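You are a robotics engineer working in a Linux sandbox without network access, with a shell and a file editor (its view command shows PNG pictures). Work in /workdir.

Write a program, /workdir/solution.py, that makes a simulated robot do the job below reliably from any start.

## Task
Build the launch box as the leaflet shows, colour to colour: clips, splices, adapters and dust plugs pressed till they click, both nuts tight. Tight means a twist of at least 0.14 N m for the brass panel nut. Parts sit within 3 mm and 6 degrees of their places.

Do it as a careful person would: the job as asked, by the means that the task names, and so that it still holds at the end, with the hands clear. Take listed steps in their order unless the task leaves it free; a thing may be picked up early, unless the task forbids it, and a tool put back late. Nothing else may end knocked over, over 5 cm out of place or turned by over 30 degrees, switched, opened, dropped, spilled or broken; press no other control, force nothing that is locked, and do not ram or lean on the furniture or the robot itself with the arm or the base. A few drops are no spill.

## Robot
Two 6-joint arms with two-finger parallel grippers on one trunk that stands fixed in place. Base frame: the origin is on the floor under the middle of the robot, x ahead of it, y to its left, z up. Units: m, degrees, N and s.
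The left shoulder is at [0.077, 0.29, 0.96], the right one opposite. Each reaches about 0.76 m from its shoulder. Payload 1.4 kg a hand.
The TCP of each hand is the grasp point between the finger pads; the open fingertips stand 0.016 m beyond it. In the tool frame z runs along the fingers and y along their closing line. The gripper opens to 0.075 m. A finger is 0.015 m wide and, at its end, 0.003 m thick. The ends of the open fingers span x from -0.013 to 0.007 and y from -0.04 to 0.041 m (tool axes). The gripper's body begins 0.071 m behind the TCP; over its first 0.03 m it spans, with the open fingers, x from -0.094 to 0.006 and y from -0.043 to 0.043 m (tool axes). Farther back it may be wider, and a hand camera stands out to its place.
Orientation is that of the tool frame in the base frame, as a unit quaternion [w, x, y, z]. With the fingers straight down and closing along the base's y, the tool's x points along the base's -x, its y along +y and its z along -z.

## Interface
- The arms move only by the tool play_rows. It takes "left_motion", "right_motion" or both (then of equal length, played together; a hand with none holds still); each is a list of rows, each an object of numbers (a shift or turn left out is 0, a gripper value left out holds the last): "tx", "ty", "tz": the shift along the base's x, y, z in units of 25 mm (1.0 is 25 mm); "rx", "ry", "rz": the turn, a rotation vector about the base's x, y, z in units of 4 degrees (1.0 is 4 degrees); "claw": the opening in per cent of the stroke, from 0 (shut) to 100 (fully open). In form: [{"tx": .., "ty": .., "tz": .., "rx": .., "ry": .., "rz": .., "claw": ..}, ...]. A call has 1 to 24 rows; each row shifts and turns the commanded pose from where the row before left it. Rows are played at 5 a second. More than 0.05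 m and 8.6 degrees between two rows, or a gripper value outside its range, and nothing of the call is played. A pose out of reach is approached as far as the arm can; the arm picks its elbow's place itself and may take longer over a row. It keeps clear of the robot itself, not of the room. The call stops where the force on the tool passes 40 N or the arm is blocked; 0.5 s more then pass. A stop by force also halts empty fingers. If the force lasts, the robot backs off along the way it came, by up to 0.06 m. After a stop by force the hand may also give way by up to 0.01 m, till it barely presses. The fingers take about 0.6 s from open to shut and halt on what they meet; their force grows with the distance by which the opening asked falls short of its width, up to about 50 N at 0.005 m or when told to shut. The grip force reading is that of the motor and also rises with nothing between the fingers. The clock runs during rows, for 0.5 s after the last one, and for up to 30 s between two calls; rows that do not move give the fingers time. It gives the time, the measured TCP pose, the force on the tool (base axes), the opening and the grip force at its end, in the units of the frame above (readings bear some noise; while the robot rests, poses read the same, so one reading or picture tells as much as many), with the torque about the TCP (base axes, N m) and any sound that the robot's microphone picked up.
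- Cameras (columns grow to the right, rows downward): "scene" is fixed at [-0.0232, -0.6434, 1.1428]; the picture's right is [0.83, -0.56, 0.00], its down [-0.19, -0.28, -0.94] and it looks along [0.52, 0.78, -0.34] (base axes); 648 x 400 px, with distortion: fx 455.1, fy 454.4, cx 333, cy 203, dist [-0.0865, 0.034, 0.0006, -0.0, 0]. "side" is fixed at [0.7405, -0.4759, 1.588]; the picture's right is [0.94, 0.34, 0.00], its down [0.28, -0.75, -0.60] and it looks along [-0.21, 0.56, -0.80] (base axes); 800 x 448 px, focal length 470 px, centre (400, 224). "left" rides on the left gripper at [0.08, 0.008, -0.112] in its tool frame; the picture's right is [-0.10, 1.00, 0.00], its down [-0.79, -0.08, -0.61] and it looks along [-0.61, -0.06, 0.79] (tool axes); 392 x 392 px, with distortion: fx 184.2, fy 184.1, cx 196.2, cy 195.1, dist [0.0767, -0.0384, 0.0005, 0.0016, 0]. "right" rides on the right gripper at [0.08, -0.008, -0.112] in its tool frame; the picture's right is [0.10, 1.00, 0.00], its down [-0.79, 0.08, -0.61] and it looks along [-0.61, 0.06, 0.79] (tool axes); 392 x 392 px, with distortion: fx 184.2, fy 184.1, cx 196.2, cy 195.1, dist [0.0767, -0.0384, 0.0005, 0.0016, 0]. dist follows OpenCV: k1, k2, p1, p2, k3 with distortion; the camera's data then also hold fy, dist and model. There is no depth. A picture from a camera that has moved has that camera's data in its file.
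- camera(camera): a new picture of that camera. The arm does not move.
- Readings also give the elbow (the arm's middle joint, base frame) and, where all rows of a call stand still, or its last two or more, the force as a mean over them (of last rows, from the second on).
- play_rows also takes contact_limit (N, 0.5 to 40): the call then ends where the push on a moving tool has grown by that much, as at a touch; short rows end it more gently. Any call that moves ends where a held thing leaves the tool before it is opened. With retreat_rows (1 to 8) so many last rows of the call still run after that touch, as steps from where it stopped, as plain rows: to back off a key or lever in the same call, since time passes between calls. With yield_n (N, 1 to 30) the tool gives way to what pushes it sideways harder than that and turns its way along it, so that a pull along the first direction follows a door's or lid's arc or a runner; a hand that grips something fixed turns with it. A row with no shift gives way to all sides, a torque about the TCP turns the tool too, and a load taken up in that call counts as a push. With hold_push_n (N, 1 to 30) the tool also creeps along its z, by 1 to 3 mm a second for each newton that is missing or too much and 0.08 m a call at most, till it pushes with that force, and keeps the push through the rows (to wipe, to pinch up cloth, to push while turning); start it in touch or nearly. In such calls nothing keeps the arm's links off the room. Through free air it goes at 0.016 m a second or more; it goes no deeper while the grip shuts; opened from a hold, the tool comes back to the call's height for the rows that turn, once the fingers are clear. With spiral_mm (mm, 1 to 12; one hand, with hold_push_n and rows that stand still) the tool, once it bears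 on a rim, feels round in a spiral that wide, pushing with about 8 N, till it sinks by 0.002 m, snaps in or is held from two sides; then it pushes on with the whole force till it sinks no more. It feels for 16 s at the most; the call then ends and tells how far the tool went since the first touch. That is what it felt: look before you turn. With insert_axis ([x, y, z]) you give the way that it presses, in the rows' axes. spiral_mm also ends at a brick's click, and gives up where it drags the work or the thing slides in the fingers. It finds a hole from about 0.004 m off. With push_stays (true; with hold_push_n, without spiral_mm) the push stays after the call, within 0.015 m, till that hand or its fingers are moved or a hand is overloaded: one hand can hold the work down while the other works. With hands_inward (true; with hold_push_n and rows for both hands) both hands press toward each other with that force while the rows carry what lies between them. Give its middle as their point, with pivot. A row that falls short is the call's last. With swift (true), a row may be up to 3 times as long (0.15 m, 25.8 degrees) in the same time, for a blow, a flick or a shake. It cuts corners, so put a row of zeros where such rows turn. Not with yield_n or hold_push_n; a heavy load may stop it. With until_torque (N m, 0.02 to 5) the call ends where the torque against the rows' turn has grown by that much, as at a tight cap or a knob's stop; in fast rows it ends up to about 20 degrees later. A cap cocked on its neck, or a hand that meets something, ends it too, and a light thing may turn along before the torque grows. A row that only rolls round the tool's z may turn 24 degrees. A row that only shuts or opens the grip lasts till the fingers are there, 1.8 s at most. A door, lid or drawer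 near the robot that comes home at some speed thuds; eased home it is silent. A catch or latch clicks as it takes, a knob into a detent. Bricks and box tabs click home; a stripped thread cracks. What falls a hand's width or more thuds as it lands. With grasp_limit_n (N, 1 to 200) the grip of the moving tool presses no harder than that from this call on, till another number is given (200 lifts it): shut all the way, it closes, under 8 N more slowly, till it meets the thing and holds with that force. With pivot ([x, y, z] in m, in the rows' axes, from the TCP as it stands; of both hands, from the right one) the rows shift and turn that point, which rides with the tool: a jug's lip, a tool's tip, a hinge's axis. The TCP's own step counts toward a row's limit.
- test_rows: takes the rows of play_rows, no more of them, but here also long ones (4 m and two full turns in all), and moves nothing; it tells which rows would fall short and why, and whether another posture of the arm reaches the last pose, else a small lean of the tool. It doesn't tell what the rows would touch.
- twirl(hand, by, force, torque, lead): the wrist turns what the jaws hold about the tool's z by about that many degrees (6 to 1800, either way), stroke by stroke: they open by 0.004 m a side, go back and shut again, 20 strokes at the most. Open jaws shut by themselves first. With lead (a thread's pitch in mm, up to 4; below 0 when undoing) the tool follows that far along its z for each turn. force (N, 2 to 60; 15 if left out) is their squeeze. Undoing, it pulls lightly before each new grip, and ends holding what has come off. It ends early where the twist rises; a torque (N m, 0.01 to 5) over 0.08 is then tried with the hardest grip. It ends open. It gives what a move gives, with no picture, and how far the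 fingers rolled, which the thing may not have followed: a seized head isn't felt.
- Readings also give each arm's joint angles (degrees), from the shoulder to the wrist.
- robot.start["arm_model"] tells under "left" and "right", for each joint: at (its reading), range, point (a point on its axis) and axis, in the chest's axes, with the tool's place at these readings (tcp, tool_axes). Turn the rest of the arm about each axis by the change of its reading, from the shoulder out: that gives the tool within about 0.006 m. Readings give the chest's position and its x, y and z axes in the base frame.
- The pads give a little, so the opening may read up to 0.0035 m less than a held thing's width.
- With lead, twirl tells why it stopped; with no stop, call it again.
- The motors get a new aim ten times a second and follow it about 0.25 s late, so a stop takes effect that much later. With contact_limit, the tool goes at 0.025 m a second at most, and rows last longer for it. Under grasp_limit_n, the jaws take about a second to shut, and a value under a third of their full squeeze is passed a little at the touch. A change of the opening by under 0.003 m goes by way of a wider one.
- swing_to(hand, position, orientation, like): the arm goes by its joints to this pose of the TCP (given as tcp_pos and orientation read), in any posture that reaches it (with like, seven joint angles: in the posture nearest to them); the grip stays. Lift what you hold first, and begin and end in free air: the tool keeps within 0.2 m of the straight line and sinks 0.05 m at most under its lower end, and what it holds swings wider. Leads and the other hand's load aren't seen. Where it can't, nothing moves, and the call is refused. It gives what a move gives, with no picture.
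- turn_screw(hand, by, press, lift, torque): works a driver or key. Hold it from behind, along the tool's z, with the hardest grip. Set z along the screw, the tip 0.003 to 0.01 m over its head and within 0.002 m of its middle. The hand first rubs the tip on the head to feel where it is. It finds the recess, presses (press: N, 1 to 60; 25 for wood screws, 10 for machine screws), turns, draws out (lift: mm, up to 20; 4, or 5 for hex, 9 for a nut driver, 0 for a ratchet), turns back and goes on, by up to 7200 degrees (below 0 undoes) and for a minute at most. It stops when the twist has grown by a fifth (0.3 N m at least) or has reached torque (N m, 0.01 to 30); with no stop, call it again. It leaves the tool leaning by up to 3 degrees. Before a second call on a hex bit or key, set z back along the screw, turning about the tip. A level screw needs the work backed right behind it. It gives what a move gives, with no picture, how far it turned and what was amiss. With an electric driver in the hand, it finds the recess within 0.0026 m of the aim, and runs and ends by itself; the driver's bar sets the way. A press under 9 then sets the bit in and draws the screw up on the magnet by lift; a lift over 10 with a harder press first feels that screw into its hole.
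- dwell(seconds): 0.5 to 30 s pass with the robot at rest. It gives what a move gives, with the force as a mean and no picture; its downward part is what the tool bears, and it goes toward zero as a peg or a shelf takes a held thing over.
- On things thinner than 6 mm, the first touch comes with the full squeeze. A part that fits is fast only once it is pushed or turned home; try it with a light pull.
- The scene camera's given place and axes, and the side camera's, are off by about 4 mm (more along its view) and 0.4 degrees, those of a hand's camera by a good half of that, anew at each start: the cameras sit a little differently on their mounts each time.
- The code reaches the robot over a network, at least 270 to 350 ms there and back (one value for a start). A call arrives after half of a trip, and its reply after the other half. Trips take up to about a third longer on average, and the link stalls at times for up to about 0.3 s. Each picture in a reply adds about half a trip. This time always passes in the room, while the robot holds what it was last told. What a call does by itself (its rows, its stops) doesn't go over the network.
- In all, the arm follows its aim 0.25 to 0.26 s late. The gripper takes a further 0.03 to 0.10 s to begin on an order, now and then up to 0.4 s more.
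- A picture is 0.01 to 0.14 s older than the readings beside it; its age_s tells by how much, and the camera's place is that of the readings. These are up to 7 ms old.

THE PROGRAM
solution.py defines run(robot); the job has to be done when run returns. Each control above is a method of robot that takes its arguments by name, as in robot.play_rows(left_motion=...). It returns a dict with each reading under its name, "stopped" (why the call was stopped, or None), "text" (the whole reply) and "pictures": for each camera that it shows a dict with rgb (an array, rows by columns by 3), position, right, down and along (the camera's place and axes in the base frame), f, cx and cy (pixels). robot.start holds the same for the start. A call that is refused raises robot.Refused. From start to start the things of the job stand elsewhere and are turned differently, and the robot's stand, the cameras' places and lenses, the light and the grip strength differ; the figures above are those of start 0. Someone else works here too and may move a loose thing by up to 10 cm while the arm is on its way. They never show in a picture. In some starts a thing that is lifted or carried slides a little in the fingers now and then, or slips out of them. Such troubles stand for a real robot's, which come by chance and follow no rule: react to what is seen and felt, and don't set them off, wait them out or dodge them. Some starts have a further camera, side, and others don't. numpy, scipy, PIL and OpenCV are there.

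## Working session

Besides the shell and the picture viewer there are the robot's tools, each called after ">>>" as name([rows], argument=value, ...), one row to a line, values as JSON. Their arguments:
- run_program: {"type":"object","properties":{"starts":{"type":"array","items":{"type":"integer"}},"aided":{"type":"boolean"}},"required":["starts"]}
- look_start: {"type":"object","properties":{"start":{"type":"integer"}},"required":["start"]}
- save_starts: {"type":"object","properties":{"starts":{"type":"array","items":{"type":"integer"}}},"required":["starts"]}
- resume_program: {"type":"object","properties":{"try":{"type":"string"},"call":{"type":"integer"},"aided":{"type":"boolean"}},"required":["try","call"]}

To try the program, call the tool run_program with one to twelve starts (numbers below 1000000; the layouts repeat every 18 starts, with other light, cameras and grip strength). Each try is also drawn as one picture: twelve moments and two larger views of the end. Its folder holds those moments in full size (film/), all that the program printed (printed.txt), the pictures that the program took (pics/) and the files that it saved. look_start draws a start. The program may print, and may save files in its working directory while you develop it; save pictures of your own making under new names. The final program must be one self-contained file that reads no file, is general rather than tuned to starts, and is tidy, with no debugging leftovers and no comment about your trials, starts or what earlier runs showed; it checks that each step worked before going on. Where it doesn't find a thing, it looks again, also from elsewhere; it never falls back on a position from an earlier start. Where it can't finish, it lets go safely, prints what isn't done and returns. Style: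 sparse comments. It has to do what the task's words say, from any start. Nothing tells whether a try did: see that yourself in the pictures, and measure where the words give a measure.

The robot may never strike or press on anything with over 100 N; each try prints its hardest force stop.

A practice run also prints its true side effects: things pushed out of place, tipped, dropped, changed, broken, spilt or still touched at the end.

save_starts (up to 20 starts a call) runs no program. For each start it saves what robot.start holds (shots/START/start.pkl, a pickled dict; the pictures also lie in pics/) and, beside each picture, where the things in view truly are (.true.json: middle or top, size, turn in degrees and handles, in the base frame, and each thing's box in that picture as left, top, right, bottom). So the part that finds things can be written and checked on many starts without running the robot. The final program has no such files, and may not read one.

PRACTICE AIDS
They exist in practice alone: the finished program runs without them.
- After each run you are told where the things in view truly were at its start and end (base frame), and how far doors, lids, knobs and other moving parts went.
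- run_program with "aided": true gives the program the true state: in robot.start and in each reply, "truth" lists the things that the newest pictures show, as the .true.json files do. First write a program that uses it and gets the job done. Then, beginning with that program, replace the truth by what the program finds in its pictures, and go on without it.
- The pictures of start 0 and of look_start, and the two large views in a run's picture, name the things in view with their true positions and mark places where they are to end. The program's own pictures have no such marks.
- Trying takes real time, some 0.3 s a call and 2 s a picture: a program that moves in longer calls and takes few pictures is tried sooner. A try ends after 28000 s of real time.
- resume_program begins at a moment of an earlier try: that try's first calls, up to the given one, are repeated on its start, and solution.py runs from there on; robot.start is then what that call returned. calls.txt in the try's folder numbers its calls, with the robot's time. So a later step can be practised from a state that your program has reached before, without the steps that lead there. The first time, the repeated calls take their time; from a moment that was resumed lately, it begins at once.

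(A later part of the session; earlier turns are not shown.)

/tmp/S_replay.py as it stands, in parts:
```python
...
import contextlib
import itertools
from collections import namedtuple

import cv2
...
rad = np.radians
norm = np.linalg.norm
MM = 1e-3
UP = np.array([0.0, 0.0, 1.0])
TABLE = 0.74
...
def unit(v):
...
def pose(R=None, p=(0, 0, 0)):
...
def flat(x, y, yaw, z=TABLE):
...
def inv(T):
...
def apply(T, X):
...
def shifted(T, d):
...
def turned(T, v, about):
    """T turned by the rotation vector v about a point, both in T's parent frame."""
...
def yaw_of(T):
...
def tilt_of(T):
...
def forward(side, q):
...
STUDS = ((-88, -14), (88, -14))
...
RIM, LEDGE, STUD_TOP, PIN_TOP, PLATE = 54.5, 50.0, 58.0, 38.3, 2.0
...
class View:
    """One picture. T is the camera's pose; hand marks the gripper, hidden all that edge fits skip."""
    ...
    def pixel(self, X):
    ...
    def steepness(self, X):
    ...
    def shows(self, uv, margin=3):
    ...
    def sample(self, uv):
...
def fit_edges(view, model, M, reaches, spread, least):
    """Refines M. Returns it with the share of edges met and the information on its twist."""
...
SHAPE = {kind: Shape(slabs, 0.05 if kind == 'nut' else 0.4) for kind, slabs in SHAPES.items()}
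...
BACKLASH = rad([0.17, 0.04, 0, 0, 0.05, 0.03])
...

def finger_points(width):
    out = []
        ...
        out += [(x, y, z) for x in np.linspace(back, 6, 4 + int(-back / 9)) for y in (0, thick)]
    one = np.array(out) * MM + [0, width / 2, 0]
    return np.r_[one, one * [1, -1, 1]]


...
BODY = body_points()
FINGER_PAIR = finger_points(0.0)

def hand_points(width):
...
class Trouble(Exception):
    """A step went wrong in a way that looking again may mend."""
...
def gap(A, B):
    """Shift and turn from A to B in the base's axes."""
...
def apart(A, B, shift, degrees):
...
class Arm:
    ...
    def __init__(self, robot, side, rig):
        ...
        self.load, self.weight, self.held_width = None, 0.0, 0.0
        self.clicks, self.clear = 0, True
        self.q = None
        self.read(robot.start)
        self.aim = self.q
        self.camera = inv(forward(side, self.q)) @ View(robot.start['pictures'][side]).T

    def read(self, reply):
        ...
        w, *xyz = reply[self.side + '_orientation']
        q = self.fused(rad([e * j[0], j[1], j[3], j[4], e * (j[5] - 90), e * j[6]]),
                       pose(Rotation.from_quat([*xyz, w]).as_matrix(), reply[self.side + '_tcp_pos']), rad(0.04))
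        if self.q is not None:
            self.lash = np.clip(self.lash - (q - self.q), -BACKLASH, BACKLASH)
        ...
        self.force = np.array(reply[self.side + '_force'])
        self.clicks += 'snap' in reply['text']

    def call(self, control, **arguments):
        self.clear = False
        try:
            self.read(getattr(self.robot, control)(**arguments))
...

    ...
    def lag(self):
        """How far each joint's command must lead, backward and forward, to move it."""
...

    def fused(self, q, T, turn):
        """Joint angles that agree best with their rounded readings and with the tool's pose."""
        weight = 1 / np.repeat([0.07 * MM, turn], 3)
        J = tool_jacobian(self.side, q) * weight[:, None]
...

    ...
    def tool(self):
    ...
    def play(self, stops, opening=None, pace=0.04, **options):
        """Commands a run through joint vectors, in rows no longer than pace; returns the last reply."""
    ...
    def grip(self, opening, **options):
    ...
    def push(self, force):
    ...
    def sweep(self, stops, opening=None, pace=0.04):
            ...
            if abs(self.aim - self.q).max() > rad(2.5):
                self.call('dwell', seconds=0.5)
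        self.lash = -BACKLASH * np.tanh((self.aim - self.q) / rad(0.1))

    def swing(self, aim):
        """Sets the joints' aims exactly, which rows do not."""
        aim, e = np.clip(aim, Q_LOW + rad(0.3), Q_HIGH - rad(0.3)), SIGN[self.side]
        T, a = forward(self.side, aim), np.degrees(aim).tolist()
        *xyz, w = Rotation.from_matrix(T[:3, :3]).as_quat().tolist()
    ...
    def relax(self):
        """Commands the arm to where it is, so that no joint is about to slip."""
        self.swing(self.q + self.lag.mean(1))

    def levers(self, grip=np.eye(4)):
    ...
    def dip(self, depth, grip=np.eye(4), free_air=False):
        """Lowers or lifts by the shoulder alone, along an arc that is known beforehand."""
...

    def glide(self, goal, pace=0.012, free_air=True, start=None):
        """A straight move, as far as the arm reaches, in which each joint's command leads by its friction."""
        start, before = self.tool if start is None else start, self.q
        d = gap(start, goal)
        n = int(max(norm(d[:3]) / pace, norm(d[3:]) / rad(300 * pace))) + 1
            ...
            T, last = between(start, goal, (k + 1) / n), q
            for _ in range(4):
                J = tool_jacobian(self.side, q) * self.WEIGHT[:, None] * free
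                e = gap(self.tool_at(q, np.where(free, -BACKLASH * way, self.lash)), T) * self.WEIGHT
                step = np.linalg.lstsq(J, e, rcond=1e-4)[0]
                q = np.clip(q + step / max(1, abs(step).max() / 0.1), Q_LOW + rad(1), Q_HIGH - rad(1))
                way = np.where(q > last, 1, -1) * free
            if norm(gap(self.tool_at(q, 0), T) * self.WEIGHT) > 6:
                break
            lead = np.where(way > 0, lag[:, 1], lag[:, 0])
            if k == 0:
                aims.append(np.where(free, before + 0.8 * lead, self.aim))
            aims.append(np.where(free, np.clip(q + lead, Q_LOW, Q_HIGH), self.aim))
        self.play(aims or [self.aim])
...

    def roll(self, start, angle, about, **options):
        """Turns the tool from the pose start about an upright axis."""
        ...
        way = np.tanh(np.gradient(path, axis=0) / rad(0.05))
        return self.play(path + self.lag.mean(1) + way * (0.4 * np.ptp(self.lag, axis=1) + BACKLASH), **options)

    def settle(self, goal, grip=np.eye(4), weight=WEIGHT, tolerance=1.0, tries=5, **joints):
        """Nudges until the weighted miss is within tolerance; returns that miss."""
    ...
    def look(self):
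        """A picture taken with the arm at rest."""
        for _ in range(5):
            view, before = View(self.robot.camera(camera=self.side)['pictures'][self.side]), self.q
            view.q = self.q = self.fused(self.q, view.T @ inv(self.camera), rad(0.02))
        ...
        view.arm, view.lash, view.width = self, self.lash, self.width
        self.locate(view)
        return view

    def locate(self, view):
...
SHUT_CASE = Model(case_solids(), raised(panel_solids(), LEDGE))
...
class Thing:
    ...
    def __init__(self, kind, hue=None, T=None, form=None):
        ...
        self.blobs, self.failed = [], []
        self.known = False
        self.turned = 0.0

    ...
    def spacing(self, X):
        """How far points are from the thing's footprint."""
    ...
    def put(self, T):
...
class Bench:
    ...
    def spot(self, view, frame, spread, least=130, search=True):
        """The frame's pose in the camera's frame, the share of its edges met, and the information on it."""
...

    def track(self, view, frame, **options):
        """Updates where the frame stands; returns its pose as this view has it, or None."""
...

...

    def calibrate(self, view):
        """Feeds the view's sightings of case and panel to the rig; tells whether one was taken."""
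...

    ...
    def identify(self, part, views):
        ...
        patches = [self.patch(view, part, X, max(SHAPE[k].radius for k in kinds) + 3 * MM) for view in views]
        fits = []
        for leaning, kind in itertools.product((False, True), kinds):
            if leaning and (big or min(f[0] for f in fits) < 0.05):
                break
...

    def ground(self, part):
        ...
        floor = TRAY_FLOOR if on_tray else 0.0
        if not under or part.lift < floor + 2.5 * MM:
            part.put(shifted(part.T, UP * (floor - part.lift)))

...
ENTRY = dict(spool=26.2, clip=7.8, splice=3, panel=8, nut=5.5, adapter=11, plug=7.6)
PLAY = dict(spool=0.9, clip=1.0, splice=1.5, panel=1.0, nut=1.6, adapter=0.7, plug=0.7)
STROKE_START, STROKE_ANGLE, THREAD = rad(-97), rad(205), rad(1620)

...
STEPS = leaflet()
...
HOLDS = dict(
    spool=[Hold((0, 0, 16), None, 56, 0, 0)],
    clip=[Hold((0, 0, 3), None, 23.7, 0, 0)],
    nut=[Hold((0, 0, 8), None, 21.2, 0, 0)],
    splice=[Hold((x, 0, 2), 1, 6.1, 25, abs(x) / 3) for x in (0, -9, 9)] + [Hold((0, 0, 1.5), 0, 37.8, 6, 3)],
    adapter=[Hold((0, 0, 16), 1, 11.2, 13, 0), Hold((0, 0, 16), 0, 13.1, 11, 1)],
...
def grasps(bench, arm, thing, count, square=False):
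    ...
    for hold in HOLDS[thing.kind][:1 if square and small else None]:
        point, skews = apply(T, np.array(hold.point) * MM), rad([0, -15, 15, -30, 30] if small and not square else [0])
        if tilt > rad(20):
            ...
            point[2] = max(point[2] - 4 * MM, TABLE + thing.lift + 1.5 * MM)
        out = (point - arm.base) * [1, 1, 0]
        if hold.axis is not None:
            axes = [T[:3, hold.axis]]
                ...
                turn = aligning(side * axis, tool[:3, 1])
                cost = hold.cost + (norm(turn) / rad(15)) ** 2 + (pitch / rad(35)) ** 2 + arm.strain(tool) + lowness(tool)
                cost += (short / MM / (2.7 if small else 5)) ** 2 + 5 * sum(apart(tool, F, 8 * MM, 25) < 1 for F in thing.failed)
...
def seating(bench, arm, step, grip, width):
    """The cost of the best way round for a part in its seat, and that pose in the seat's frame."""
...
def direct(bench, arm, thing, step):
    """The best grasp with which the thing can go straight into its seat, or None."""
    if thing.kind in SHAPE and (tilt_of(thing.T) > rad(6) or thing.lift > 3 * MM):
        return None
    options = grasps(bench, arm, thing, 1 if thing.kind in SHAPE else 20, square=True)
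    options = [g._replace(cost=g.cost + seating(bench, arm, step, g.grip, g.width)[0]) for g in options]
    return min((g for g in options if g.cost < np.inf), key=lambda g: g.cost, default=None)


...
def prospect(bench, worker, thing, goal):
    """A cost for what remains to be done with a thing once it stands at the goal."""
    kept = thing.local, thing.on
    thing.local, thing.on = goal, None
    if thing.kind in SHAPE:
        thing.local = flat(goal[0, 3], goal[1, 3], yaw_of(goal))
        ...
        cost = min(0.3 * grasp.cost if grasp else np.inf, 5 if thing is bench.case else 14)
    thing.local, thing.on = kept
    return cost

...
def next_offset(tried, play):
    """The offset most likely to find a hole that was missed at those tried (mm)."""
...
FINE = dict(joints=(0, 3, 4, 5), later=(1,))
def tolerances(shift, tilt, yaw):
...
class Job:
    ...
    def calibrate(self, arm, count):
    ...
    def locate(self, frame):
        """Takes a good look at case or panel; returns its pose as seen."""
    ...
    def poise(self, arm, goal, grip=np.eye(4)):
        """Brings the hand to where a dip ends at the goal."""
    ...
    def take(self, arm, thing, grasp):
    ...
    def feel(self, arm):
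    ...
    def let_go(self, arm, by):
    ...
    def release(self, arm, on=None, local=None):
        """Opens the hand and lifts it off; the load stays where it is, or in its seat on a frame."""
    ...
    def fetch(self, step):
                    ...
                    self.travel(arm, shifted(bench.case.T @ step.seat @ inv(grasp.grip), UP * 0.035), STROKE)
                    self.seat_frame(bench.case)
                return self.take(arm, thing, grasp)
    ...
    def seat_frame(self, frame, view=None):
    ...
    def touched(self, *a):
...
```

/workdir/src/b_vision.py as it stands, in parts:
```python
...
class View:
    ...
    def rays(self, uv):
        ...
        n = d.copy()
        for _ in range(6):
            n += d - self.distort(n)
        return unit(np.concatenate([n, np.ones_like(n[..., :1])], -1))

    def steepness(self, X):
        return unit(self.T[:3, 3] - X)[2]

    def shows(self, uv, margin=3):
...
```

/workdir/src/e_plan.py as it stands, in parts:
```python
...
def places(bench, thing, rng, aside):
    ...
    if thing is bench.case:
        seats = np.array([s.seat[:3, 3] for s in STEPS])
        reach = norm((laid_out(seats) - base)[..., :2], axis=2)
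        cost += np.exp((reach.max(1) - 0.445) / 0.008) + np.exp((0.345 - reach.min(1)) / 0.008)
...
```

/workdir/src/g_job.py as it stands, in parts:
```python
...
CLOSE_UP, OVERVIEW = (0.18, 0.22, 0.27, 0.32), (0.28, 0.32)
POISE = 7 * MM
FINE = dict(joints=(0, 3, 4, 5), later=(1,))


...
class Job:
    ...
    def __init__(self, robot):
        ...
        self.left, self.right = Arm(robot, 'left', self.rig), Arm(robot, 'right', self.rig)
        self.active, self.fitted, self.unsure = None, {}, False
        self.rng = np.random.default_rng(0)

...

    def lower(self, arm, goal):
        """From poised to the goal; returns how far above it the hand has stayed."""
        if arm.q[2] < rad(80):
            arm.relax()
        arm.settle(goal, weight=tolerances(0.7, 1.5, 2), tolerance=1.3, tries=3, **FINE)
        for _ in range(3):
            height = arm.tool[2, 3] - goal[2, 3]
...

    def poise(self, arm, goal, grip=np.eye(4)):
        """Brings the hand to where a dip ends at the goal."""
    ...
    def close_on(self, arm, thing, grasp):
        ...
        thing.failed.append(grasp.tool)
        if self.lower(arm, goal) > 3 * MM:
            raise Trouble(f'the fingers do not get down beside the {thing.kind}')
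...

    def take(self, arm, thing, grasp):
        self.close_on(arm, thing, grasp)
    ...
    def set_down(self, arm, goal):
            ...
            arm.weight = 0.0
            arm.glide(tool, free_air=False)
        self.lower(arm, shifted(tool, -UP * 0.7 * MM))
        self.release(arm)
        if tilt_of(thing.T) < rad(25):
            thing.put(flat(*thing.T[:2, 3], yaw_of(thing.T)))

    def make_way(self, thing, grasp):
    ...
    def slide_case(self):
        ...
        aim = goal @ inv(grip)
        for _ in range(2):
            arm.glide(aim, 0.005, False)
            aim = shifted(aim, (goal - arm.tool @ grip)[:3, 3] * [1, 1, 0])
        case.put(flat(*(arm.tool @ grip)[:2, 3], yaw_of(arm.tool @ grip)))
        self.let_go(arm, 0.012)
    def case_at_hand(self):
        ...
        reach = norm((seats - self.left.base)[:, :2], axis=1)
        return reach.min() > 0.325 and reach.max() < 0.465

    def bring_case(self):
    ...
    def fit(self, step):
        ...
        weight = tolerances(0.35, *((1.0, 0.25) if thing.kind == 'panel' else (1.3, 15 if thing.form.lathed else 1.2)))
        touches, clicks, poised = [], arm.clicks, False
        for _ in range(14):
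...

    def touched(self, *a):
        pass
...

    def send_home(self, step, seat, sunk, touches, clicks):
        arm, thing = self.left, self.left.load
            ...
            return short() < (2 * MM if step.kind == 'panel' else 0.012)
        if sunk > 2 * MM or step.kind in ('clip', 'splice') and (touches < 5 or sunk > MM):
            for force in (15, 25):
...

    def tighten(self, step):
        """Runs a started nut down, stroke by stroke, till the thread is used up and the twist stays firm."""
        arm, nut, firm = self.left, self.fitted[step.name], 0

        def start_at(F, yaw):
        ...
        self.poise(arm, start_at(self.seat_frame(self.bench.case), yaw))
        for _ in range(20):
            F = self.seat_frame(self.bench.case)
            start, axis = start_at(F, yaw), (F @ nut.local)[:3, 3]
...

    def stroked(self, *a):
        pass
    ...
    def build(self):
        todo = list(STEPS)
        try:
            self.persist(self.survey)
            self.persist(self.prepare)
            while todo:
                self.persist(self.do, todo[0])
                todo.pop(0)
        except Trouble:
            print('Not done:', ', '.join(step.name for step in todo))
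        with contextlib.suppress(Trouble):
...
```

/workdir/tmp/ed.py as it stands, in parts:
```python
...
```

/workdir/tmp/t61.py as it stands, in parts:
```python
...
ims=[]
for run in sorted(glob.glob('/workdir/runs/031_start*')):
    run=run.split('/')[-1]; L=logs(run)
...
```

View /workdir/tmp/a.png

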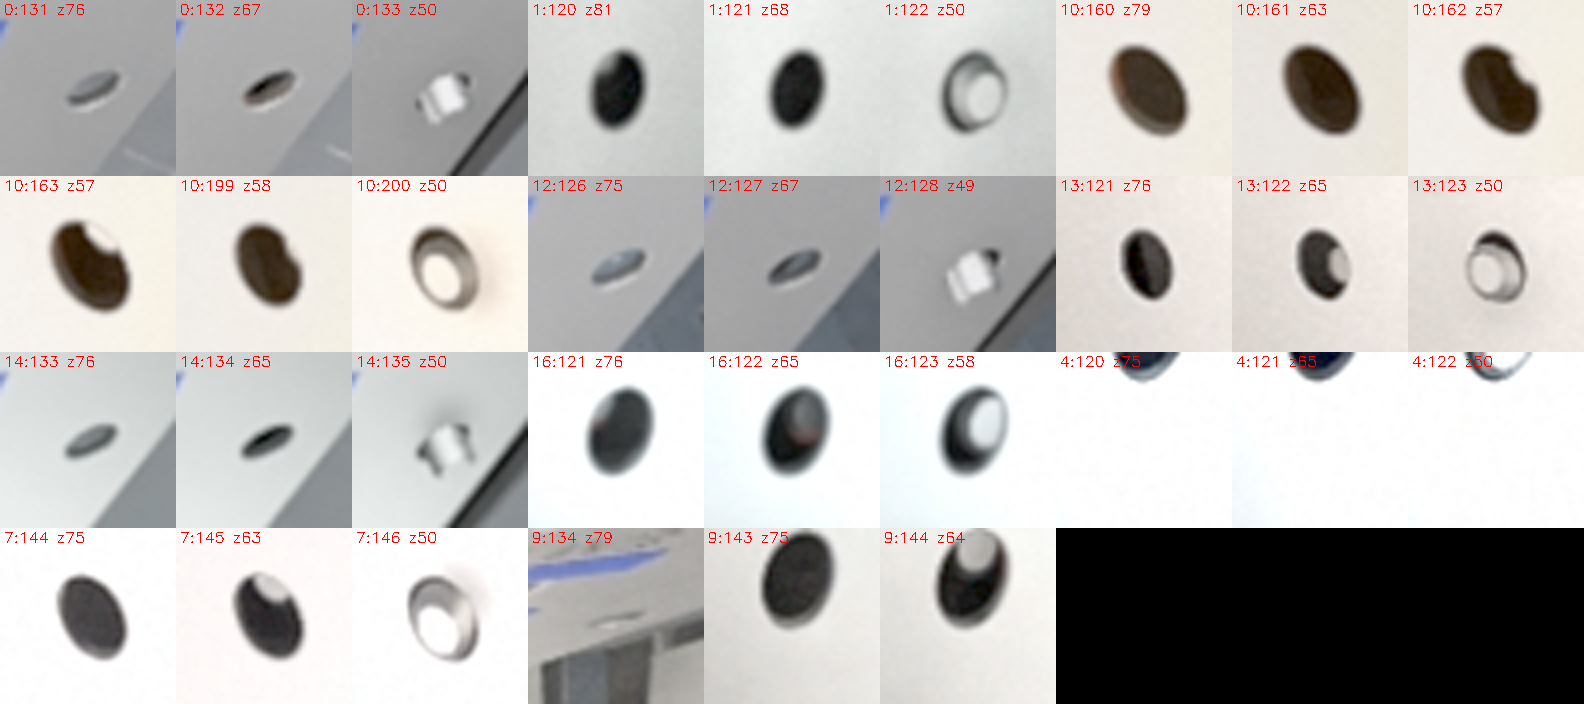

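```bash
cd /workdir; cp -r src tmp/src_031; cd tmp; cat > e1.py <<'P'
from ed import *
# --- arm
sub(C,"        self.clicks, self.clear = 0, True\n","        self.clicked, self.clear, self.relaxed = False, True, False\n")
sub(C,"        self.camera = inv(forward(side, self.q)) @ View(robot.start['pictures'][side]).T\n","        self.camera = self.reported = inv(forward(side, self.q)) @ View(robot.start['pictures'][side]).T\n")
cut(C,"        q = self.fused(rad([e * j[0]","        if self.q is not None:","""        q = self.fused(rad([e * j[0], j[1], j[3], j[4], e * (j[5] - 90), e * j[6]]),
                       pose(Rotation.from_quat([*xyz, w]).as_matrix(), reply[self.side + '_tcp_pos']))
""")
sub(C,"""        self.clicks += 'snap' in reply['text']
""","""        self.listen(reply)

    def listen(self, reply):
        \"\"\"A part snaps as it clicks home and pops as it comes out again.\"\"\"
        for sound in re.findall(r'\\b(snap|pop)\\b', reply.get('text', '')):
            self.clicked = sound == 'snap'
""")
sub(A,"import itertools\n","import itertools\nimport re\n")
sub(C,"        self.clear = False\n        try:","        self.clear = self.relaxed = False\n        try:")
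sub(C,"def fused(self, q, T, turn):","def fused(self, q, T):")
sub(C,"np.repeat([0.07 * MM, turn], 3)","np.repeat([0.07 * MM, rad(0.04)], 3)")
sub(C,"""        self.swing(self.q + self.lag.mean(1))
""","""        if not self.relaxed:
            self.swing(self.q + self.lag.mean(1))
        self.relaxed = True
""")
sub(C,"""                self.call('dwell', seconds=0.5)
        self.lash = -BACKLASH * np.tanh((self.aim - self.q) / rad(0.1))
""","""                self.call('dwell', seconds=0.5)
        self.take_up_lash()

    def take_up_lash(self):
        \"\"\"After a long move each joint trails its aim in the way that it went last.\"\"\"
        self.lash = -BACKLASH * np.tanh((self.aim - self.q) / rad(0.1))
""")
sub(C,"""        return self.play(path + self.lag.mean(1) + way * (0.4 * np.ptp(self.lag, axis=1) + BACKLASH), **options)
""","""        reply = self.play(path + self.lag.mean(1) + way * (0.4 * np.ptp(self.lag, axis=1) + BACKLASH), **options)
        self.take_up_lash()
        return reply
""")
cut(C,"        for _ in range(5):\n            view, before","        self.locate(view)","""        for _ in range(4):
            reply = self.robot.camera(camera=self.side)
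            self.listen(reply)
            view = View(reply['pictures'][self.side])
            steady = apart(forward(self.side, self.q) @ self.reported, view.T, 1.4 * MM, 0.45) < 1
            if not steady:
                self.call('dwell', seconds=0.5)
            self.reported = inv(forward(self.side, self.q)) @ view.T
            if steady:
                break
        view.arm, view.q, view.lash, view.width = self, self.q, self.lash, self.width
""")
sub(C,"""    def glide(self, goal, pace=0.012, free_air=True, start=None):""","""    def touch_down(self, depths):
        \"\"\"Dips by one depth after the other till the hand or its load bears on something; tells whether it does.\"\"\"
        for depth in depths:
            goal = self.tool[2, 3] - depth
            self.dip(depth)
            if self.tool[2, 3] - goal > 2 * MM:
                return True
        return False

    def glide(self, goal, pace=0.012, free_air=True):""")
sub(C,"        start, before = self.tool if start is None else start, self.q\n","        start, before = self.tool, self.q\n")
sub(C,"def finger_points(width):","def finger_points():")
sub(C,"np.array(out) * MM + [0, width / 2, 0]\n","np.array(out) * MM\n")
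sub(C,"finger_points(0.0)","finger_points()")
# --- world
cut(D,"    def track(self, view, frame, **options):","    def calibrate(self, view):",'''    def trace(self, view, frame, least=130, search=True):
        """Updates where the frame stands by its own edges; returns its pose as this view has it, or None."""
        M, score, _ = self.spot(view, frame, [5 * MM, 5 * MM, 1.5 * MM, rad(0.4), rad(0.4), rad(2)], least, search)
        if score < 0.58:
            return None
        T = view.T @ M
        frame.put(flat(T[0, 3], T[1, 3], yaw_of(T), TABLE if frame.local is None else frame.T[2, 3]))
        return T

    def track(self, view, frame, least=130, search=True):
        """Like trace. Once the case is shut, either frame tells where the other is, but for the play between them."""
        if not self.shut:
            return self.trace(view, frame, least, search)
        P = self.trace(view, self.panel, max(least, 130) if frame is self.case else least, False)
        if P is None:
            T = self.trace(view, self.case, max(least, 130), False)
            if T is not None:
                return T if frame is self.case else T @ self.panel.local
            P = self.trace(view, self.panel, least, search)
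        if P is None or frame is self.panel:
            return P
        T = P @ inv(self.panel.local)
        M, score, _ = fit_edges(view, SHUT_CASE, inv(view.T) @ T, (2.5, 2), [0.3 * MM] * 2 + [1e-6] * 3 + [0.003], 60)
        return view.T @ M if score > 0.5 and norm(gap(T, view.T @ M)[:3]) < 2 * MM else T

    def sight_stud(self, view):
        """Corrects the case's place by the bright top of a stud, seen through a hole of the panel held over it."""
        eye, P = view.T[:3, 3], self.panel.T
        xy = min(STUDS, key=lambda xy: norm(apply(P, np.array([*xy, 0]) * MM) - eye))
        hole, stud = apply(P, np.array([*xy, PLATE]) * MM), apply(self.case.T, np.array([*xy, STUD_TOP]) * MM)
        grid = np.mgrid[-7:7.1:0.25, -7:7.1:0.25, 0:1].reshape(3, -1).T * MM
        X = hole + grid[norm(grid, axis=1) < 2.8 * MM]
        drop = hole[2] - stud[2]
        if not 0.5 * MM < drop < 0.012 or view.steepness(hole) < 0.85 or not view.shows(view.pixel(X)).all():
            return
        light = view.sample(view.pixel(X)[None])[0].mean(1)
        X = X + (X - eye) * drop / (eye - hole)[2]
        centres = X.mean(0) + grid[norm(grid, axis=1) < 4.8 * MM]
        masks = np.clip((2.5 * MM - norm(X - centres[:, None], axis=2)) / MM + 0.5, 0, 1)
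        match = unit(masks - masks.mean(1, keepdims=True)) @ unit(light - light.mean())
        if match.max() > 0.88 and np.ptp(light) > 30:
            self.case.put(shifted(self.case.T, (centres[match.argmax()] - stud) * [1, 1, 0]))

''')
sub(D,"        self.known = False\n","        self.known = self.grounded = False\n")
sub(D,"""        if not under or part.lift < floor + 2.5 * MM:
""","""        part.grounded = not under or part.lift < floor + 2.5 * MM
        if part.grounded:
""")
sub(D,"""        fits = []
        for leaning, kind in itertools.product((False, True), kinds):
            if leaning and (big or min(f[0] for f in fits) < 0.05):""","""        fits, propped = [], any(t is not part and t.spacing(X) < 0.012 for t in self.things)
        for leaning, kind in itertools.product((False, True), kinds):
            if leaning and (big or not propped or min(f[0] for f in fits) < 0.05):""")
# --- plan
sub(E,"rad(205), rad(1620)","rad(205), rad(1530)")
sub(E,"""        point, skews = apply(T""","""        perched = thing.kind == 'splice' and not thing.grounded
        point, skews = apply(T""")
sub(E,"""        out = (point - arm.base) * [1, 1, 0]
""","""        point, out = point - UP * 2.5 * MM * perched, (point - arm.base) * [1, 1, 0]
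""")
sub(E,"cost = hold.cost + (norm(turn)","cost = hold.cost + 15 * (perched and hold.axis == 1) + (norm(turn)")
sub(E,"""    options = [g._replace(cost=g.cost + seating(bench, arm, step, g.grip, g.width)[0]) for g in options]
""","""    options = [g._replace(cost=g.cost + seating(bench, arm, step, g.grip, g.width)[0]) for g in options
               if -g.tool[2, 2] > np.cos(rad(40))]
""")
sub(E,"(tilt_of(thing.T) > rad(6) or thing.lift > 3 * MM):","(tilt_of(thing.T) > rad(6) or thing.lift > 3 * MM or not thing.grounded):")
sub(E,"""    kept = thing.local, thing.on
    thing.local, thing.on = goal, None
""","""    kept = thing.local, thing.on, thing.grounded
    thing.local, thing.on, thing.grounded = goal, None, True
""")
sub(E,"    thing.local, thing.on = kept\n","    thing.local, thing.on, thing.grounded = kept\n")
P
python3 e1.py; grep -n "start=" ../src/*.py; cat > t62.py <<'P'
from replay import *
for run in sorted(glob.glob('/workdir/runs/031_start*')):
    run=run.split('/')[-1]; L=logs(run)
    ii=[i for i,l in enumerate(L) if l['tag'].startswith('panel') and l['tag'].split()[-1] in('seat_frame','fit') and any(k=='panel' and on=='held' for k,h,T,on in l['things'])]
    for i in ii:
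        l=L[i]; b,v,arm=scene(l)
        M=[M for k,M,s in l.get('spot',[]) if k=='panel']
        if not M: continue
        b.panel.put(v.T@M[-1]); C=b.case.T.copy(); b.sight_stud(v)
        D=inv(b.case.T)@b.panel.T
        print(run[9:],i,'z %.0f'%((b.panel.T[2,3]-TABLE)*1e3),'case moved',(inv(C)@b.case.T)[:2,3]*1e3,'panel off',D[:2,3]*1e3)
P
python3 t62.py
```

```text
0 131 z 76 case moved [0. 0.] panel off [-3.02 -1.38]
0 132 z 67 case moved [0. 0.] panel off [0.1  3.33]
0 133 z 50 case moved [0. 0.] panel off [-0.95 -0.21]
1 120 z 81 case moved [0. 0.] panel off [-0.9   0.71]
1 121 z 68 case moved [0. 0.] panel off [-2.55 -3.49]
1 122 z 50 case moved [0. 0.] panel off [0.56 1.35]
10 160 z 79 case moved [0. 0.] panel off [-4.67  3.15]
10 161 z 63 case moved [0. 0.] panel off [1.64 0.08]
10 162 z 57 case moved [0. 0.] panel off [-0.76 -1.24]
10 163 z 57 case moved [-2.85  3.09] panel off [ 2.89 -2.95]
10 164 z 57 case moved [0. 0.] panel off [ 2.69 -0.1 ]
10 165 z 57 case moved [0. 0.] panel off [ 2.83 -0.83]
10 166 z 57 case moved [0. 0.] panel off [ 0.38 -0.88]
10 167 z 57 case moved [-2.41  3.16] panel off [ 2.98 -2.4 ]
10 168 z 54 case moved [-2.33  3.56] panel off [-0.31 -2.36]
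10 169 z 65 case moved [0. 0.] panel off [0.51 5.05]
10 170 z 58 case moved [0. 0.] panel off [ 0.95 -0.08]
10 171 z 57 case moved [0. 0.] panel off [2.58 0.23]
10 172 z 57 case moved [0. 0.] panel off [0.1  0.59]
10 173 z 57 case moved [-3.1   2.99] panel off [ 3.89 -1.55]
10 174 z 57 case moved [0. 0.] panel off [ 0.08 -1.31]
10 175 z 57 case moved [-2.73  3.1 ] panel off [ 3.59 -1.49]
10 176 z 57 case moved [-3.07  3.17] panel off [ 3.32 -1.68]
10 185 z 77 case moved [0. 0.] panel off [-3.34  1.95]
10 186 z 64 case moved [-2.64  2.28] panel off [ 3.06 -0.85]
10 187 z 57 case moved [-2.48  2.07] panel off [ 2.6  -1.86]
10 188 z 58 case moved [-2.84  2.05] panel off [ 3.37 -1.87]
10 189 z 57 case moved [0. 0.] panel off [-0.11 -2.58]
10 190 z 57 case moved [-2.8   2.15] panel off [ 3.86 -1.16]
10 191 z 58 case moved [-2.84  2.17] panel off [ 3.07 -0.4 ]
10 192 z 58 case moved [-2.44  2.08] panel off [ 3.17 -3.26]
10 193 z 57 case moved [-2.67  2.08] panel off [ 3.  -1.9]
10 194 z 57 case moved [-2.87  2.32] panel off [ 2.77 -1.02]
10 195 z 57 case moved [-2.79  2.39] panel off [ 3.01 -0.91]
10 196 z 58 case moved [-2.85  2.21] panel off [ 4.05 -1.61]
10 197 z 57 case moved [-2.32  2.03] panel off [ 4.37 -1.9 ]
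10 198 z 58 case moved [-2.5   2.11] panel off [ 3.86 -0.57]
10 199 z 58 case moved [0. 0.] panel off [-1.   -2.48]
10 200 z 50 case moved [0. 0.] panel off [-2.2   0.38]
12 126 z 75 case moved [0. 0.] panel off [-0.45 -2.08]
12 127 z 67 case moved [0. 0.] panel off [-1.81  3.39]
12 128 z 49 case moved [0. 0.] panel off [ 0.89 -0.41]
13 121 z 76 case moved [0. 0.] panel off [-0.59 -1.03]
13 122 z 65 case moved [0.28 1.2 ] panel off [ 0.24 -1.5 ]
13 123 z 50 case moved [0. 0.] panel off [-0.32  2.5 ]
14 133 z 76 case moved [0. 0.] panel off [-2.91 -3.28]
14 134 z 65 case moved [0. 0.] panel off [-0.06  1.83]
14 135 z 50 case moved [0. 0.] panel off [ 0.66 -0.26]
16 121 z 76 case moved [0. 0.] panel off [2.49 0.63]
16 122 z 65 case moved [-0.88 -0.51] panel off [1.02 3.11]
16 123 z 58 case moved [ 1.22 -1.42] panel off [-0.48  2.62]
16 124 z 50 case moved [0. 0.] panel off [-0.49 -1.57]
4 120 z 75 case moved [0. 0.] panel off [3.04 0.24]
4 121 z 65 case moved [0. 0.] panel off [-0.63  0.87]
4 122 z 50 case moved [0. 0.] panel off [-0.82 -1.53]
7 144 z 75 case moved [0. 0.] panel off [-4.1  -0.41]
7 145 z 63 case moved [-1.81  2.21] panel off [ 2.26 -0.66]
7 146 z 50 case moved [0. 0.] panel off [-0.21  0.51]
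9 134 z 79 case moved [0. 0.] panel off [-1.39 -1.29]
9 143 z 75 case moved [0. 0.] panel off [-1.12 -1.23]
9 144 z 64 case moved [1.01 0.12] panel off [-1.63  1.08]
9 145 z 58 case moved [-0.63  0.3 ] panel off [-3.36 -0.89]
9 146 z 50 case moved [0. 0.] panel off [ 0.07 -1.3 ]
```

```bash
cd /workdir/tmp; cat > e2.py <<'P'
from ed import *
cut(D,"    def sight_stud(self, view):","    def calibrate(self, view):",'''    def sight_stud(self, view, turn):
        """With the panel lying on the studs, corrects the case's place by the bright one that shows in a hole.

        The other hole cannot be seen into, so the case is also given a trial turn about this stud."""
        eye, P = view.T[:3, 3], view.tool @ self.panel.local
        xy = min(STUDS, key=lambda xy: norm(apply(P, np.array([*xy, 0]) * MM) - eye))
        hole, stud = apply(P, np.array([*xy, PLATE]) * MM), apply(self.case.T, np.array([*xy, STUD_TOP]) * MM)
        grid = np.mgrid[-6:6.1:0.25, -6:6.1:0.25, 0:1].reshape(3, -1).T * MM
        X, found = hole + grid[norm(grid, axis=1) < 2.8 * MM], hole
        if view.steepness(hole) < 0.8 or not view.shows(view.pixel(X)).all():
            return False
        if hole[2] > stud[2] - 1.5 * MM:
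            light = view.sample(view.pixel(X)[None])[0].mean(1)
            X = X + (X - eye) * PLATE * MM / (eye - hole)[2]
            centres = X.mean(0) + grid[norm(grid, axis=1) < 5 * MM]
            masks = np.clip((2.5 * MM - norm(X - centres[:, None], axis=2)) / MM + 0.5, 0, 1)
            match = unit(masks - masks.mean(1, keepdims=True)) @ unit(light - light.mean())
            if match.max() < 0.8 or np.ptp(light) < 40:
                return False
            found = centres[match.argmax()]
        self.case.put(shifted(turned(self.case.T, UP * turn, stud), (found - stud) * [1, 1, 0]))
        return True

''')
sub(G,"self.active, self.fitted, self.unsure = None, {}, False\n","self.active, self.unsure = None, False\n        self.todo, self.fitted = list(STEPS), {}\n")
cut(G,"    def lower(self, arm, goal):","    def poise(self",'''    def line_up(self, arm, goal):
        if arm.q[2] < rad(80):
            arm.relax()
        arm.settle(goal, weight=tolerances(0.7, 1.5, 2), tolerance=1.3, tries=3, **FINE)

    def lower(self, arm, goal):
        """From poised to the goal; returns how far above it the hand has stayed."""
        self.line_up(arm, goal)
        for _ in range(3):
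            height = arm.tool[2, 3] - goal[2, 3]
            if not -1.5 * MM < height < 0.9 * MM:
                arm.dip(height - 0.2 * MM)
        return arm.tool[2, 3] - goal[2, 3]

    def land(self, arm, goal):
        """From poised to a goal at which hand or load should meet the table; tells whether it was felt."""
        self.line_up(arm, goal)
        return arm.touch_down([arm.tool[2, 3] - goal[2, 3] + 2 * MM, 3.5 * MM])

''')
cut(G,"        if self.lower(arm, goal) > 3 * MM:","    def take(self",'''        tips = apply(goal, hand_points(grasp.opening)[:len(FINGER_PAIR)])[:, 2].min() - TABLE - thing.lift
        if thing.grounded and tips < 2.5 * MM:
            landed = self.land(arm, shifted(goal, -UP * tips))
            stay = arm.tool[2, 3] - goal[2, 3]
        else:
            landed, stay = False, self.lower(arm, goal)
        if stay > 3.5 * MM:
            raise Trouble(f'the fingers do not get down beside the {thing.kind}')
        if landed:
            thing.put(shifted(thing.T, UP * (stay + tips)))
        else:
            arm.settle(goal, weight=tolerances(1.5, 90, 4), tries=1, joints=(0, 5))
            arm.relax()
        arm.grip(0, grasp_limit_n=35 if thing.kind in SHAPE else 200)
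        widths = [hold.width * MM for hold in HOLDS[thing.kind] if hold.width * MM < grasp.opening]
        if not max(0.5 * min(widths), min(widths) - 6 * MM) < arm.width < max(widths) + 4 * MM:
            raise Trouble(f'the fingers have missed the {thing.kind}')
        thing.failed = []

''')
sub(G,"""            arm.glide(tool, free_air=False)
        self.lower(arm, shifted(tool, -UP * 0.7 * MM))
        self.release(arm)
        if tilt_of(thing.T) < rad(25):
            thing.put(flat(*thing.T[:2, 3], yaw_of(thing.T)))
""","""            arm.glide(tool, free_air=False)
        self.land(arm, tool)
        self.release(arm)
        thing.put(flat(*thing.T[:2, 3], yaw_of(thing.T)) if tilt_of(thing.T) < rad(25) else shifted(thing.T, -UP * thing.lift))
""")
sub(G,"""        for _ in range(2):
            arm.glide(aim, 0.005, False)
            aim = shifted(aim, (goal - arm.tool @ grip)[:3, 3] * [1, 1, 0])
""","""        for _ in range(6):
            arm.glide(aim, 0.005, False)
            miss = (goal - arm.tool @ grip)[:3, 3] * [1, 1, 0]
            if norm(miss) < 5 * MM:
                break
            aim = shifted(aim, miss * min(1.0, 0.015 / norm(miss)))
""")
sub(G,"[s.seat[:3, 3] for s in STEPS])\n        reach = norm((seats","[s.seat[:3, 3] for s in self.todo])\n        reach = norm((seats")
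sub(G,"        return reach.min() > 0.325 and reach.max() < 0.465\n","        return abs(reach - 0.395).max() < (0.085 if self.bench.shut else 0.07)\n")
cut(G,"        touches, clicks, poised = [], arm.clicks, False","    def touched(self",'''        touches, poised, arm.clicked = [], False, False
        for attempt in range(14):
            tried = [(T @ thing.local - mouth)[:2, 3] / MM for T in touches]
            aim = shifted(mouth, np.r_[next_offset(tried, PLAY[step.kind]), 0] * MM)
            if not poised:
                self.poise(arm, F @ aim, thing.local)
            # The first joint has much backlash, so a turn of it is checked by another look.
            for _ in range(3):
                F, before = self.seat_frame(frame), arm.q[0]
                arm.settle(F @ aim, thing.local, weight, 1.0, 4, **FINE)
                if abs(arm.q[0] - before) < rad(0.06) or arm.weight:
                    break
            arm.dip(thing.T[2, 3] - (F @ aim)[2, 3] + (0.012 if arm.weight else 0.007), thing.local)
            view = arm.look()
            F = self.seat_frame(frame, view)
            touches.append(inv(F) @ arm.tool)
            sunk = (mouth - touches[-1] @ thing.local)[2, 3]
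            self.touched(step, aim, mouth, touches, sunk)
            if self.send_home(step, F @ seat, sunk, attempt):
                return self.leave(step, seat)
            self.feel(arm)
            if step.kind == 'panel' and self.bench.sight_stud(view, rad(0.45) * (attempt % 7) * (-1) ** attempt):
                F, touches = frame.T, []
            poised = self.back_off(F @ mouth)
            if abs(sunk) < 2.5 * MM and not attempt and step.kind not in ('splice', 'panel'):
                ray = unit(thing.local[:3, 3] - arm.camera[:3, 3])
                thing.local = shifted(thing.local, -0.7 * sunk * ray / ray[2])
        raise Trouble(f'the {step.kind} does not go in')

    def leave(self, step, seat):
        arm, thing, clicked = self.left, self.left.load, self.left.clicked
        self.release(arm, getattr(self.bench, step.frame), shifted(seat, UP * ENTRY['nut'] * MM * (step.kind == 'nut')))
        if clicked and not arm.clicked:
            thing.local, thing.on = thing.T, None
            raise Trouble(f'the {step.kind} has popped out again')
        self.fitted[step.name] = thing

''')
sub(G,"def send_home(self, step, seat, sunk, touches, clicks):","def send_home(self, step, seat, sunk, attempt):")
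cut(G,"        if sunk > 2 * MM or step.kind in ('clip', 'splice')","    def tighten(self",'''        if sunk > 2 * MM or step.kind in ('clip', 'splice') and (attempt < 4 or sunk > MM):
            for force in (15, 25):
                if not arm.clicked and (force == 15 or short() < 0.6 * ENTRY[step.kind] * MM + MM):
                    arm.push(force)
        if arm.clicked or not arm.relaxed and arm.reply is not touch:
            arm.relax()
        return arm.clicked

''')
sub(G,"""        if arm.clicked or not arm.relaxed and arm.reply is not touch:
            arm.relax()
        return arm.clicked
""","""        arm.relax()
        return arm.clicked
""")
sub(G,'''        """Runs a started nut down, stroke by stroke, till the thread is used up and the twist stays firm."""
        arm, nut, firm = self.left, self.fitted[step.name], 0
''','''        """Runs a started nut down in long strokes and, once it resists, proves its twist in short ones."""
        arm, nut = self.left, self.fitted[step.name]
        idle, firm = [0.085], 0
''')
cut(G,"        for _ in range(20):\n            F = self.seat_frame(self.bench.case)","    def stroked(self",'''        for _ in range(24):
            F = self.seat_frame(self.bench.case)
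            start, axis = start_at(F, yaw), (F @ nut.local)[:3, 3]
            arm.settle(start, weight=tolerances(1.2, 2, 10), tries=2)
            arm.relax()
            arm.grip(0, grasp_limit_n=28 + 3 * firm)
            if arm.width < 0.016:
                self.bench.parts.remove(self.fitted.pop(step.name))
                raise Trouble('the nut has come off its stud')
            before = arm.q[5]
            reply = arm.roll(start, -rad(40) if firm else -STROKE_ANGLE, axis, until_torque=0.6 if firm else 0.28)
            angle, torque = arm.q[5] - before, reply['left_torque'][2]
            self.stroked(nut, angle, reply)
            nut.turned += angle
            nut.local = shifted(step.seat, UP * ENTRY['nut'] * MM * max(0.0, 1 - nut.turned / THREAD))
            twist = torque - np.median(idle)
            if firm and twist > TIGHT or firm == 5:
                return self.let_go(arm, 0.015)
            firm = firm + 1 if reply['stopped'] or twist > 0.09 else 0
            idle += [torque] * (not firm)
            arm.relax()
            arm.grip(0.036)
            arm.roll(turned(start, -UP * angle, axis), angle, axis, pace=0.12, swift=True)
        raise Trouble('the nut does not get tight')

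''')
sub(G,"twist = torque - np.median(idle)\n            if firm and twist > TIGHT","resistance = torque - np.median(idle)\n            if firm and resistance > TIGHT")
sub(G,"or twist > 0.09 else 0","or resistance > 0.09 else 0")
sub(G,"POISE = 7 * MM\n","POISE = 7 * MM\nTIGHT = 0.18\n")
sub(G,"""        todo = list(STEPS)
        try:""","""        try:""")
sub(G,"""            while todo:
                self.persist(self.do, todo[0])
                todo.pop(0)
""","""            while self.todo:
                self.persist(self.do, self.todo[0])
                self.todo.pop(0)
""")
sub(G,"for step in todo))","for step in self.todo))")
P
python3 e2.py; sed -i 's/b.sight_stud(v)/ok=b.sight_stud(v,0) if 53<(b.panel.T[2,3]-TABLE)*1e3<60 else None/; s/print(run\[9:\],i,/ok is None or print(run[9:],i,ok,/' t62.py; python3 t62.py; grep -n -B12 -A3 "passed its limit" ../runs/031_start11/trace.txt ../runs/031_start6/trace.txt | cut -c12-220
```

```text
10 162 False z 57 case moved [0. 0.] panel off [-0.76 -1.24]
10 163 True z 57 case moved [-2.96  2.92] panel off [ 3.   -2.78]
10 164 False z 57 case moved [0. 0.] panel off [ 2.69 -0.1 ]
10 165 False z 57 case moved [0. 0.] panel off [ 2.83 -0.83]
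10 166 False z 57 case moved [0. 0.] panel off [ 0.38 -0.88]
10 167 True z 57 case moved [-2.16  2.83] panel off [ 2.74 -2.07]
10 168 True z 54 case moved [-2.32  3.55] panel off [-0.32 -2.34]
10 170 False z 58 case moved [0. 0.] panel off [ 0.95 -0.08]
10 171 False z 57 case moved [0. 0.] panel off [2.58 0.23]
10 172 False z 57 case moved [0. 0.] panel off [0.1  0.59]
10 173 True z 57 case moved [-2.97  3.37] panel off [ 3.76 -1.93]
10 174 False z 57 case moved [0. 0.] panel off [ 0.08 -1.31]
10 175 True z 57 case moved [-2.52  3.12] panel off [ 3.38 -1.51]
10 176 True z 57 case moved [-2.87  2.94] panel off [ 3.13 -1.44]
10 187 True z 57 case moved [-2.44  1.92] panel off [ 2.56 -1.71]
10 188 True z 58 case moved [-2.84  2.06] panel off [ 3.37 -1.88]
10 189 False z 57 case moved [0. 0.] panel off [-0.11 -2.58]
10 190 True z 57 case moved [-2.72  1.9 ] panel off [ 3.79 -0.91]
10 191 True z 58 case moved [-2.85  2.19] panel off [ 3.08 -0.42]
10 192 True z 58 case moved [-2.45  2.12] panel off [ 3.18 -3.3 ]
10 193 True z 57 case moved [-2.64  1.96] panel off [ 2.96 -1.79]
10 194 True z 57 case moved [-2.86  2.3 ] panel off [ 2.77 -0.99]
10 195 True z 57 case moved [-2.78  2.38] panel off [ 3.01 -0.9 ]
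10 196 True z 58 case moved [-2.87  2.28] panel off [ 4.06 -1.67]
10 197 True z 57 case moved [-2.27  1.84] panel off [ 4.33 -1.71]
10 198 True z 58 case moved [-2.5   2.15] panel off [ 3.87 -0.6 ]
10 199 False z 58 case moved [0. 0.] panel off [-1.   -2.48]
16 123 True z 58 case moved [ 1.17 -1.45] panel off [-0.43  2.65]
9 145 True z 58 case moved [-0.72  0.24] panel off [-3.27 -0.83]
_start11/trace.txt-86-  950 #720  inspect splice/7(439,166,6.8 y0 t0)
_start11/trace.txt-87-            -> True splice/7(439,165,0.0 y147 t117)
_start11/trace.txt-88-  957 #724  shift splice/7(439,165,0.0 y147 t117)
_start11/trace.txt-89-  957 #724   take left splice/7(439,165,0.0 y147 t117) G(c19.4 p0 o50)
_start11/trace.txt-90-Trying again: the fingers have missed the splice.
_start11/trace.txt-91-  996 #756 do splice 2
_start11/trace.txt-92-  996 #756  bring_case 
_start11/trace.txt-93-  996 #756   locate case/None(433,282,0.0 y88 t0)
_start11/trace.txt-94- 1002 #762  inspect splice/7(439,165,0.0 y147 t117)
_start11/trace.txt-95-            -> True splice/7(436,161,0.0 y-44 t90)
_start11/trace.txt-96- 1011 #768  shift splice/7(436,161,0.0 y-44 t90)
_start11/trace.txt-97- 1011 #768   take right splice/7(436,161,0.0 y-44 t90) G(c14.5 p43 o57)
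_start11/trace.txt:98:  ! 781 swing_to stopped (right hand): the force on the tool passed its limit at 42 N (the readings are from after the stop); the commanded pose is now the measured one []
_start11/trace.txt-99-  ! 789 swing_to F [-0.5  0.8 -0.6] [-10.1 -23.7  24.2]
_start11/trace.txt:100:  ! 790 swing_to stopped (right hand): the force on the tool passed its limit at 40 N (the readings are from after the stop); the commanded pose is now the measured one []
_start11/trace.txt-101-Trying again: the fingers do not get down beside the splice.
_start11/trace.txt-102- 1054 #796 do splice 2
_start11/trace.txt-103- 1054 #796  bring_case 

_start6/trace.txt-114-            -> True splice/7(446,217,0.0 y45 t0)
_start6/trace.txt-115-  994 #729  take left splice/7(446,217,0.0 y45 t0) G(c18.0 p0 o22)
_start6/trace.txt-116-Trying again: the fingers do not get down beside the splice.
_start6/trace.txt-117- 1012 #745 do splice 2
_start6/trace.txt-118- 1012 #745  bring_case 
_start6/trace.txt-119- 1012 #745   locate case/None(426,421,0.0 y92 t0)
_start6/trace.txt-120- 1015 #747  inspect splice/7(452,221,0.3 y44 t0)
_start6/trace.txt-121-            -> True splice/7(446,217,0.0 y45 t0)
_start6/trace.txt-122- 1021 #751  take left splice/7(446,217,0.0 y45 t0) G(c23.0 p0 o22)
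_start6/trace.txt-123-            -> width 15.8 grip [-3.36 -3.14 -2.06 -0.01  0.88 -1.71]
_start6/trace.txt-124- 1042 #769  fit splice 2
_start6/trace.txt-125-  ! 775 swing_to F [-8.5  0.3 33.1] [-0.2  0.3  1.1]
_start6/trace.txt:126:  ! 776 swing_to stopped (left hand): the force on the tool passed its limit at 44 N (the readings are from after the stop); the commanded pose is now the measured one []
_start6/trace.txt-127-            weak case 0.60 pic 159
_start6/trace.txt-128-            weak case 0.55 pic 160
_start6/trace.txt-129-Trying again: the case is not where it was.

_start6/trace.txt-135-            -> True splice/7(436,225,0.0 y48 t0)
_start6/trace.txt-136- 1097 #809  take left splice/7(436,225,0.0 y48 t0) G(c3.0 p0 o22)
_start6/trace.txt-137-Trying again: the fingers do not get down beside the splice.
_start6/trace.txt-138- 1116 #824 do splice 2
_start6/trace.txt-139- 1116 #824  bring_case 
_start6/trace.txt-140- 1116 #824   locate case/None(427,422,0.0 y93 t0)
_start6/trace.txt-141- 1121 #828  inspect splice/7(441,228,0.3 y48 t0)
_start6/trace.txt-142-            -> True splice/7(436,224,0.0 y48 t0)
_start6/trace.txt-143- 1130 #834  take left splice/7(436,224,0.0 y48 t0) G(c8.0 p0 o22)
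_start6/trace.txt-144-            -> width 15.8 grip [-0.58 -2.23 -1.58 -0.    0.32 -1.8 ]
_start6/trace.txt-145- 1151 #850  fit splice 2
_start6/trace.txt-146-  ! 858 swing_to F [-13.9  -1.1  34. ] [ 0.4  0.5 -0.7]
_start6/trace.txt:147:  ! 859 swing_to stopped (left hand): the force on the tool passed its limit at 44 N (the readings are from after the stop); the commanded pose is now the measured one []
_start6/trace.txt-148-            weak case 0.67 pic 175
_start6/trace.txt-149-            weak case 0.54 pic 176
_start6/trace.txt-150-Giving up: the case is not where it was.
```

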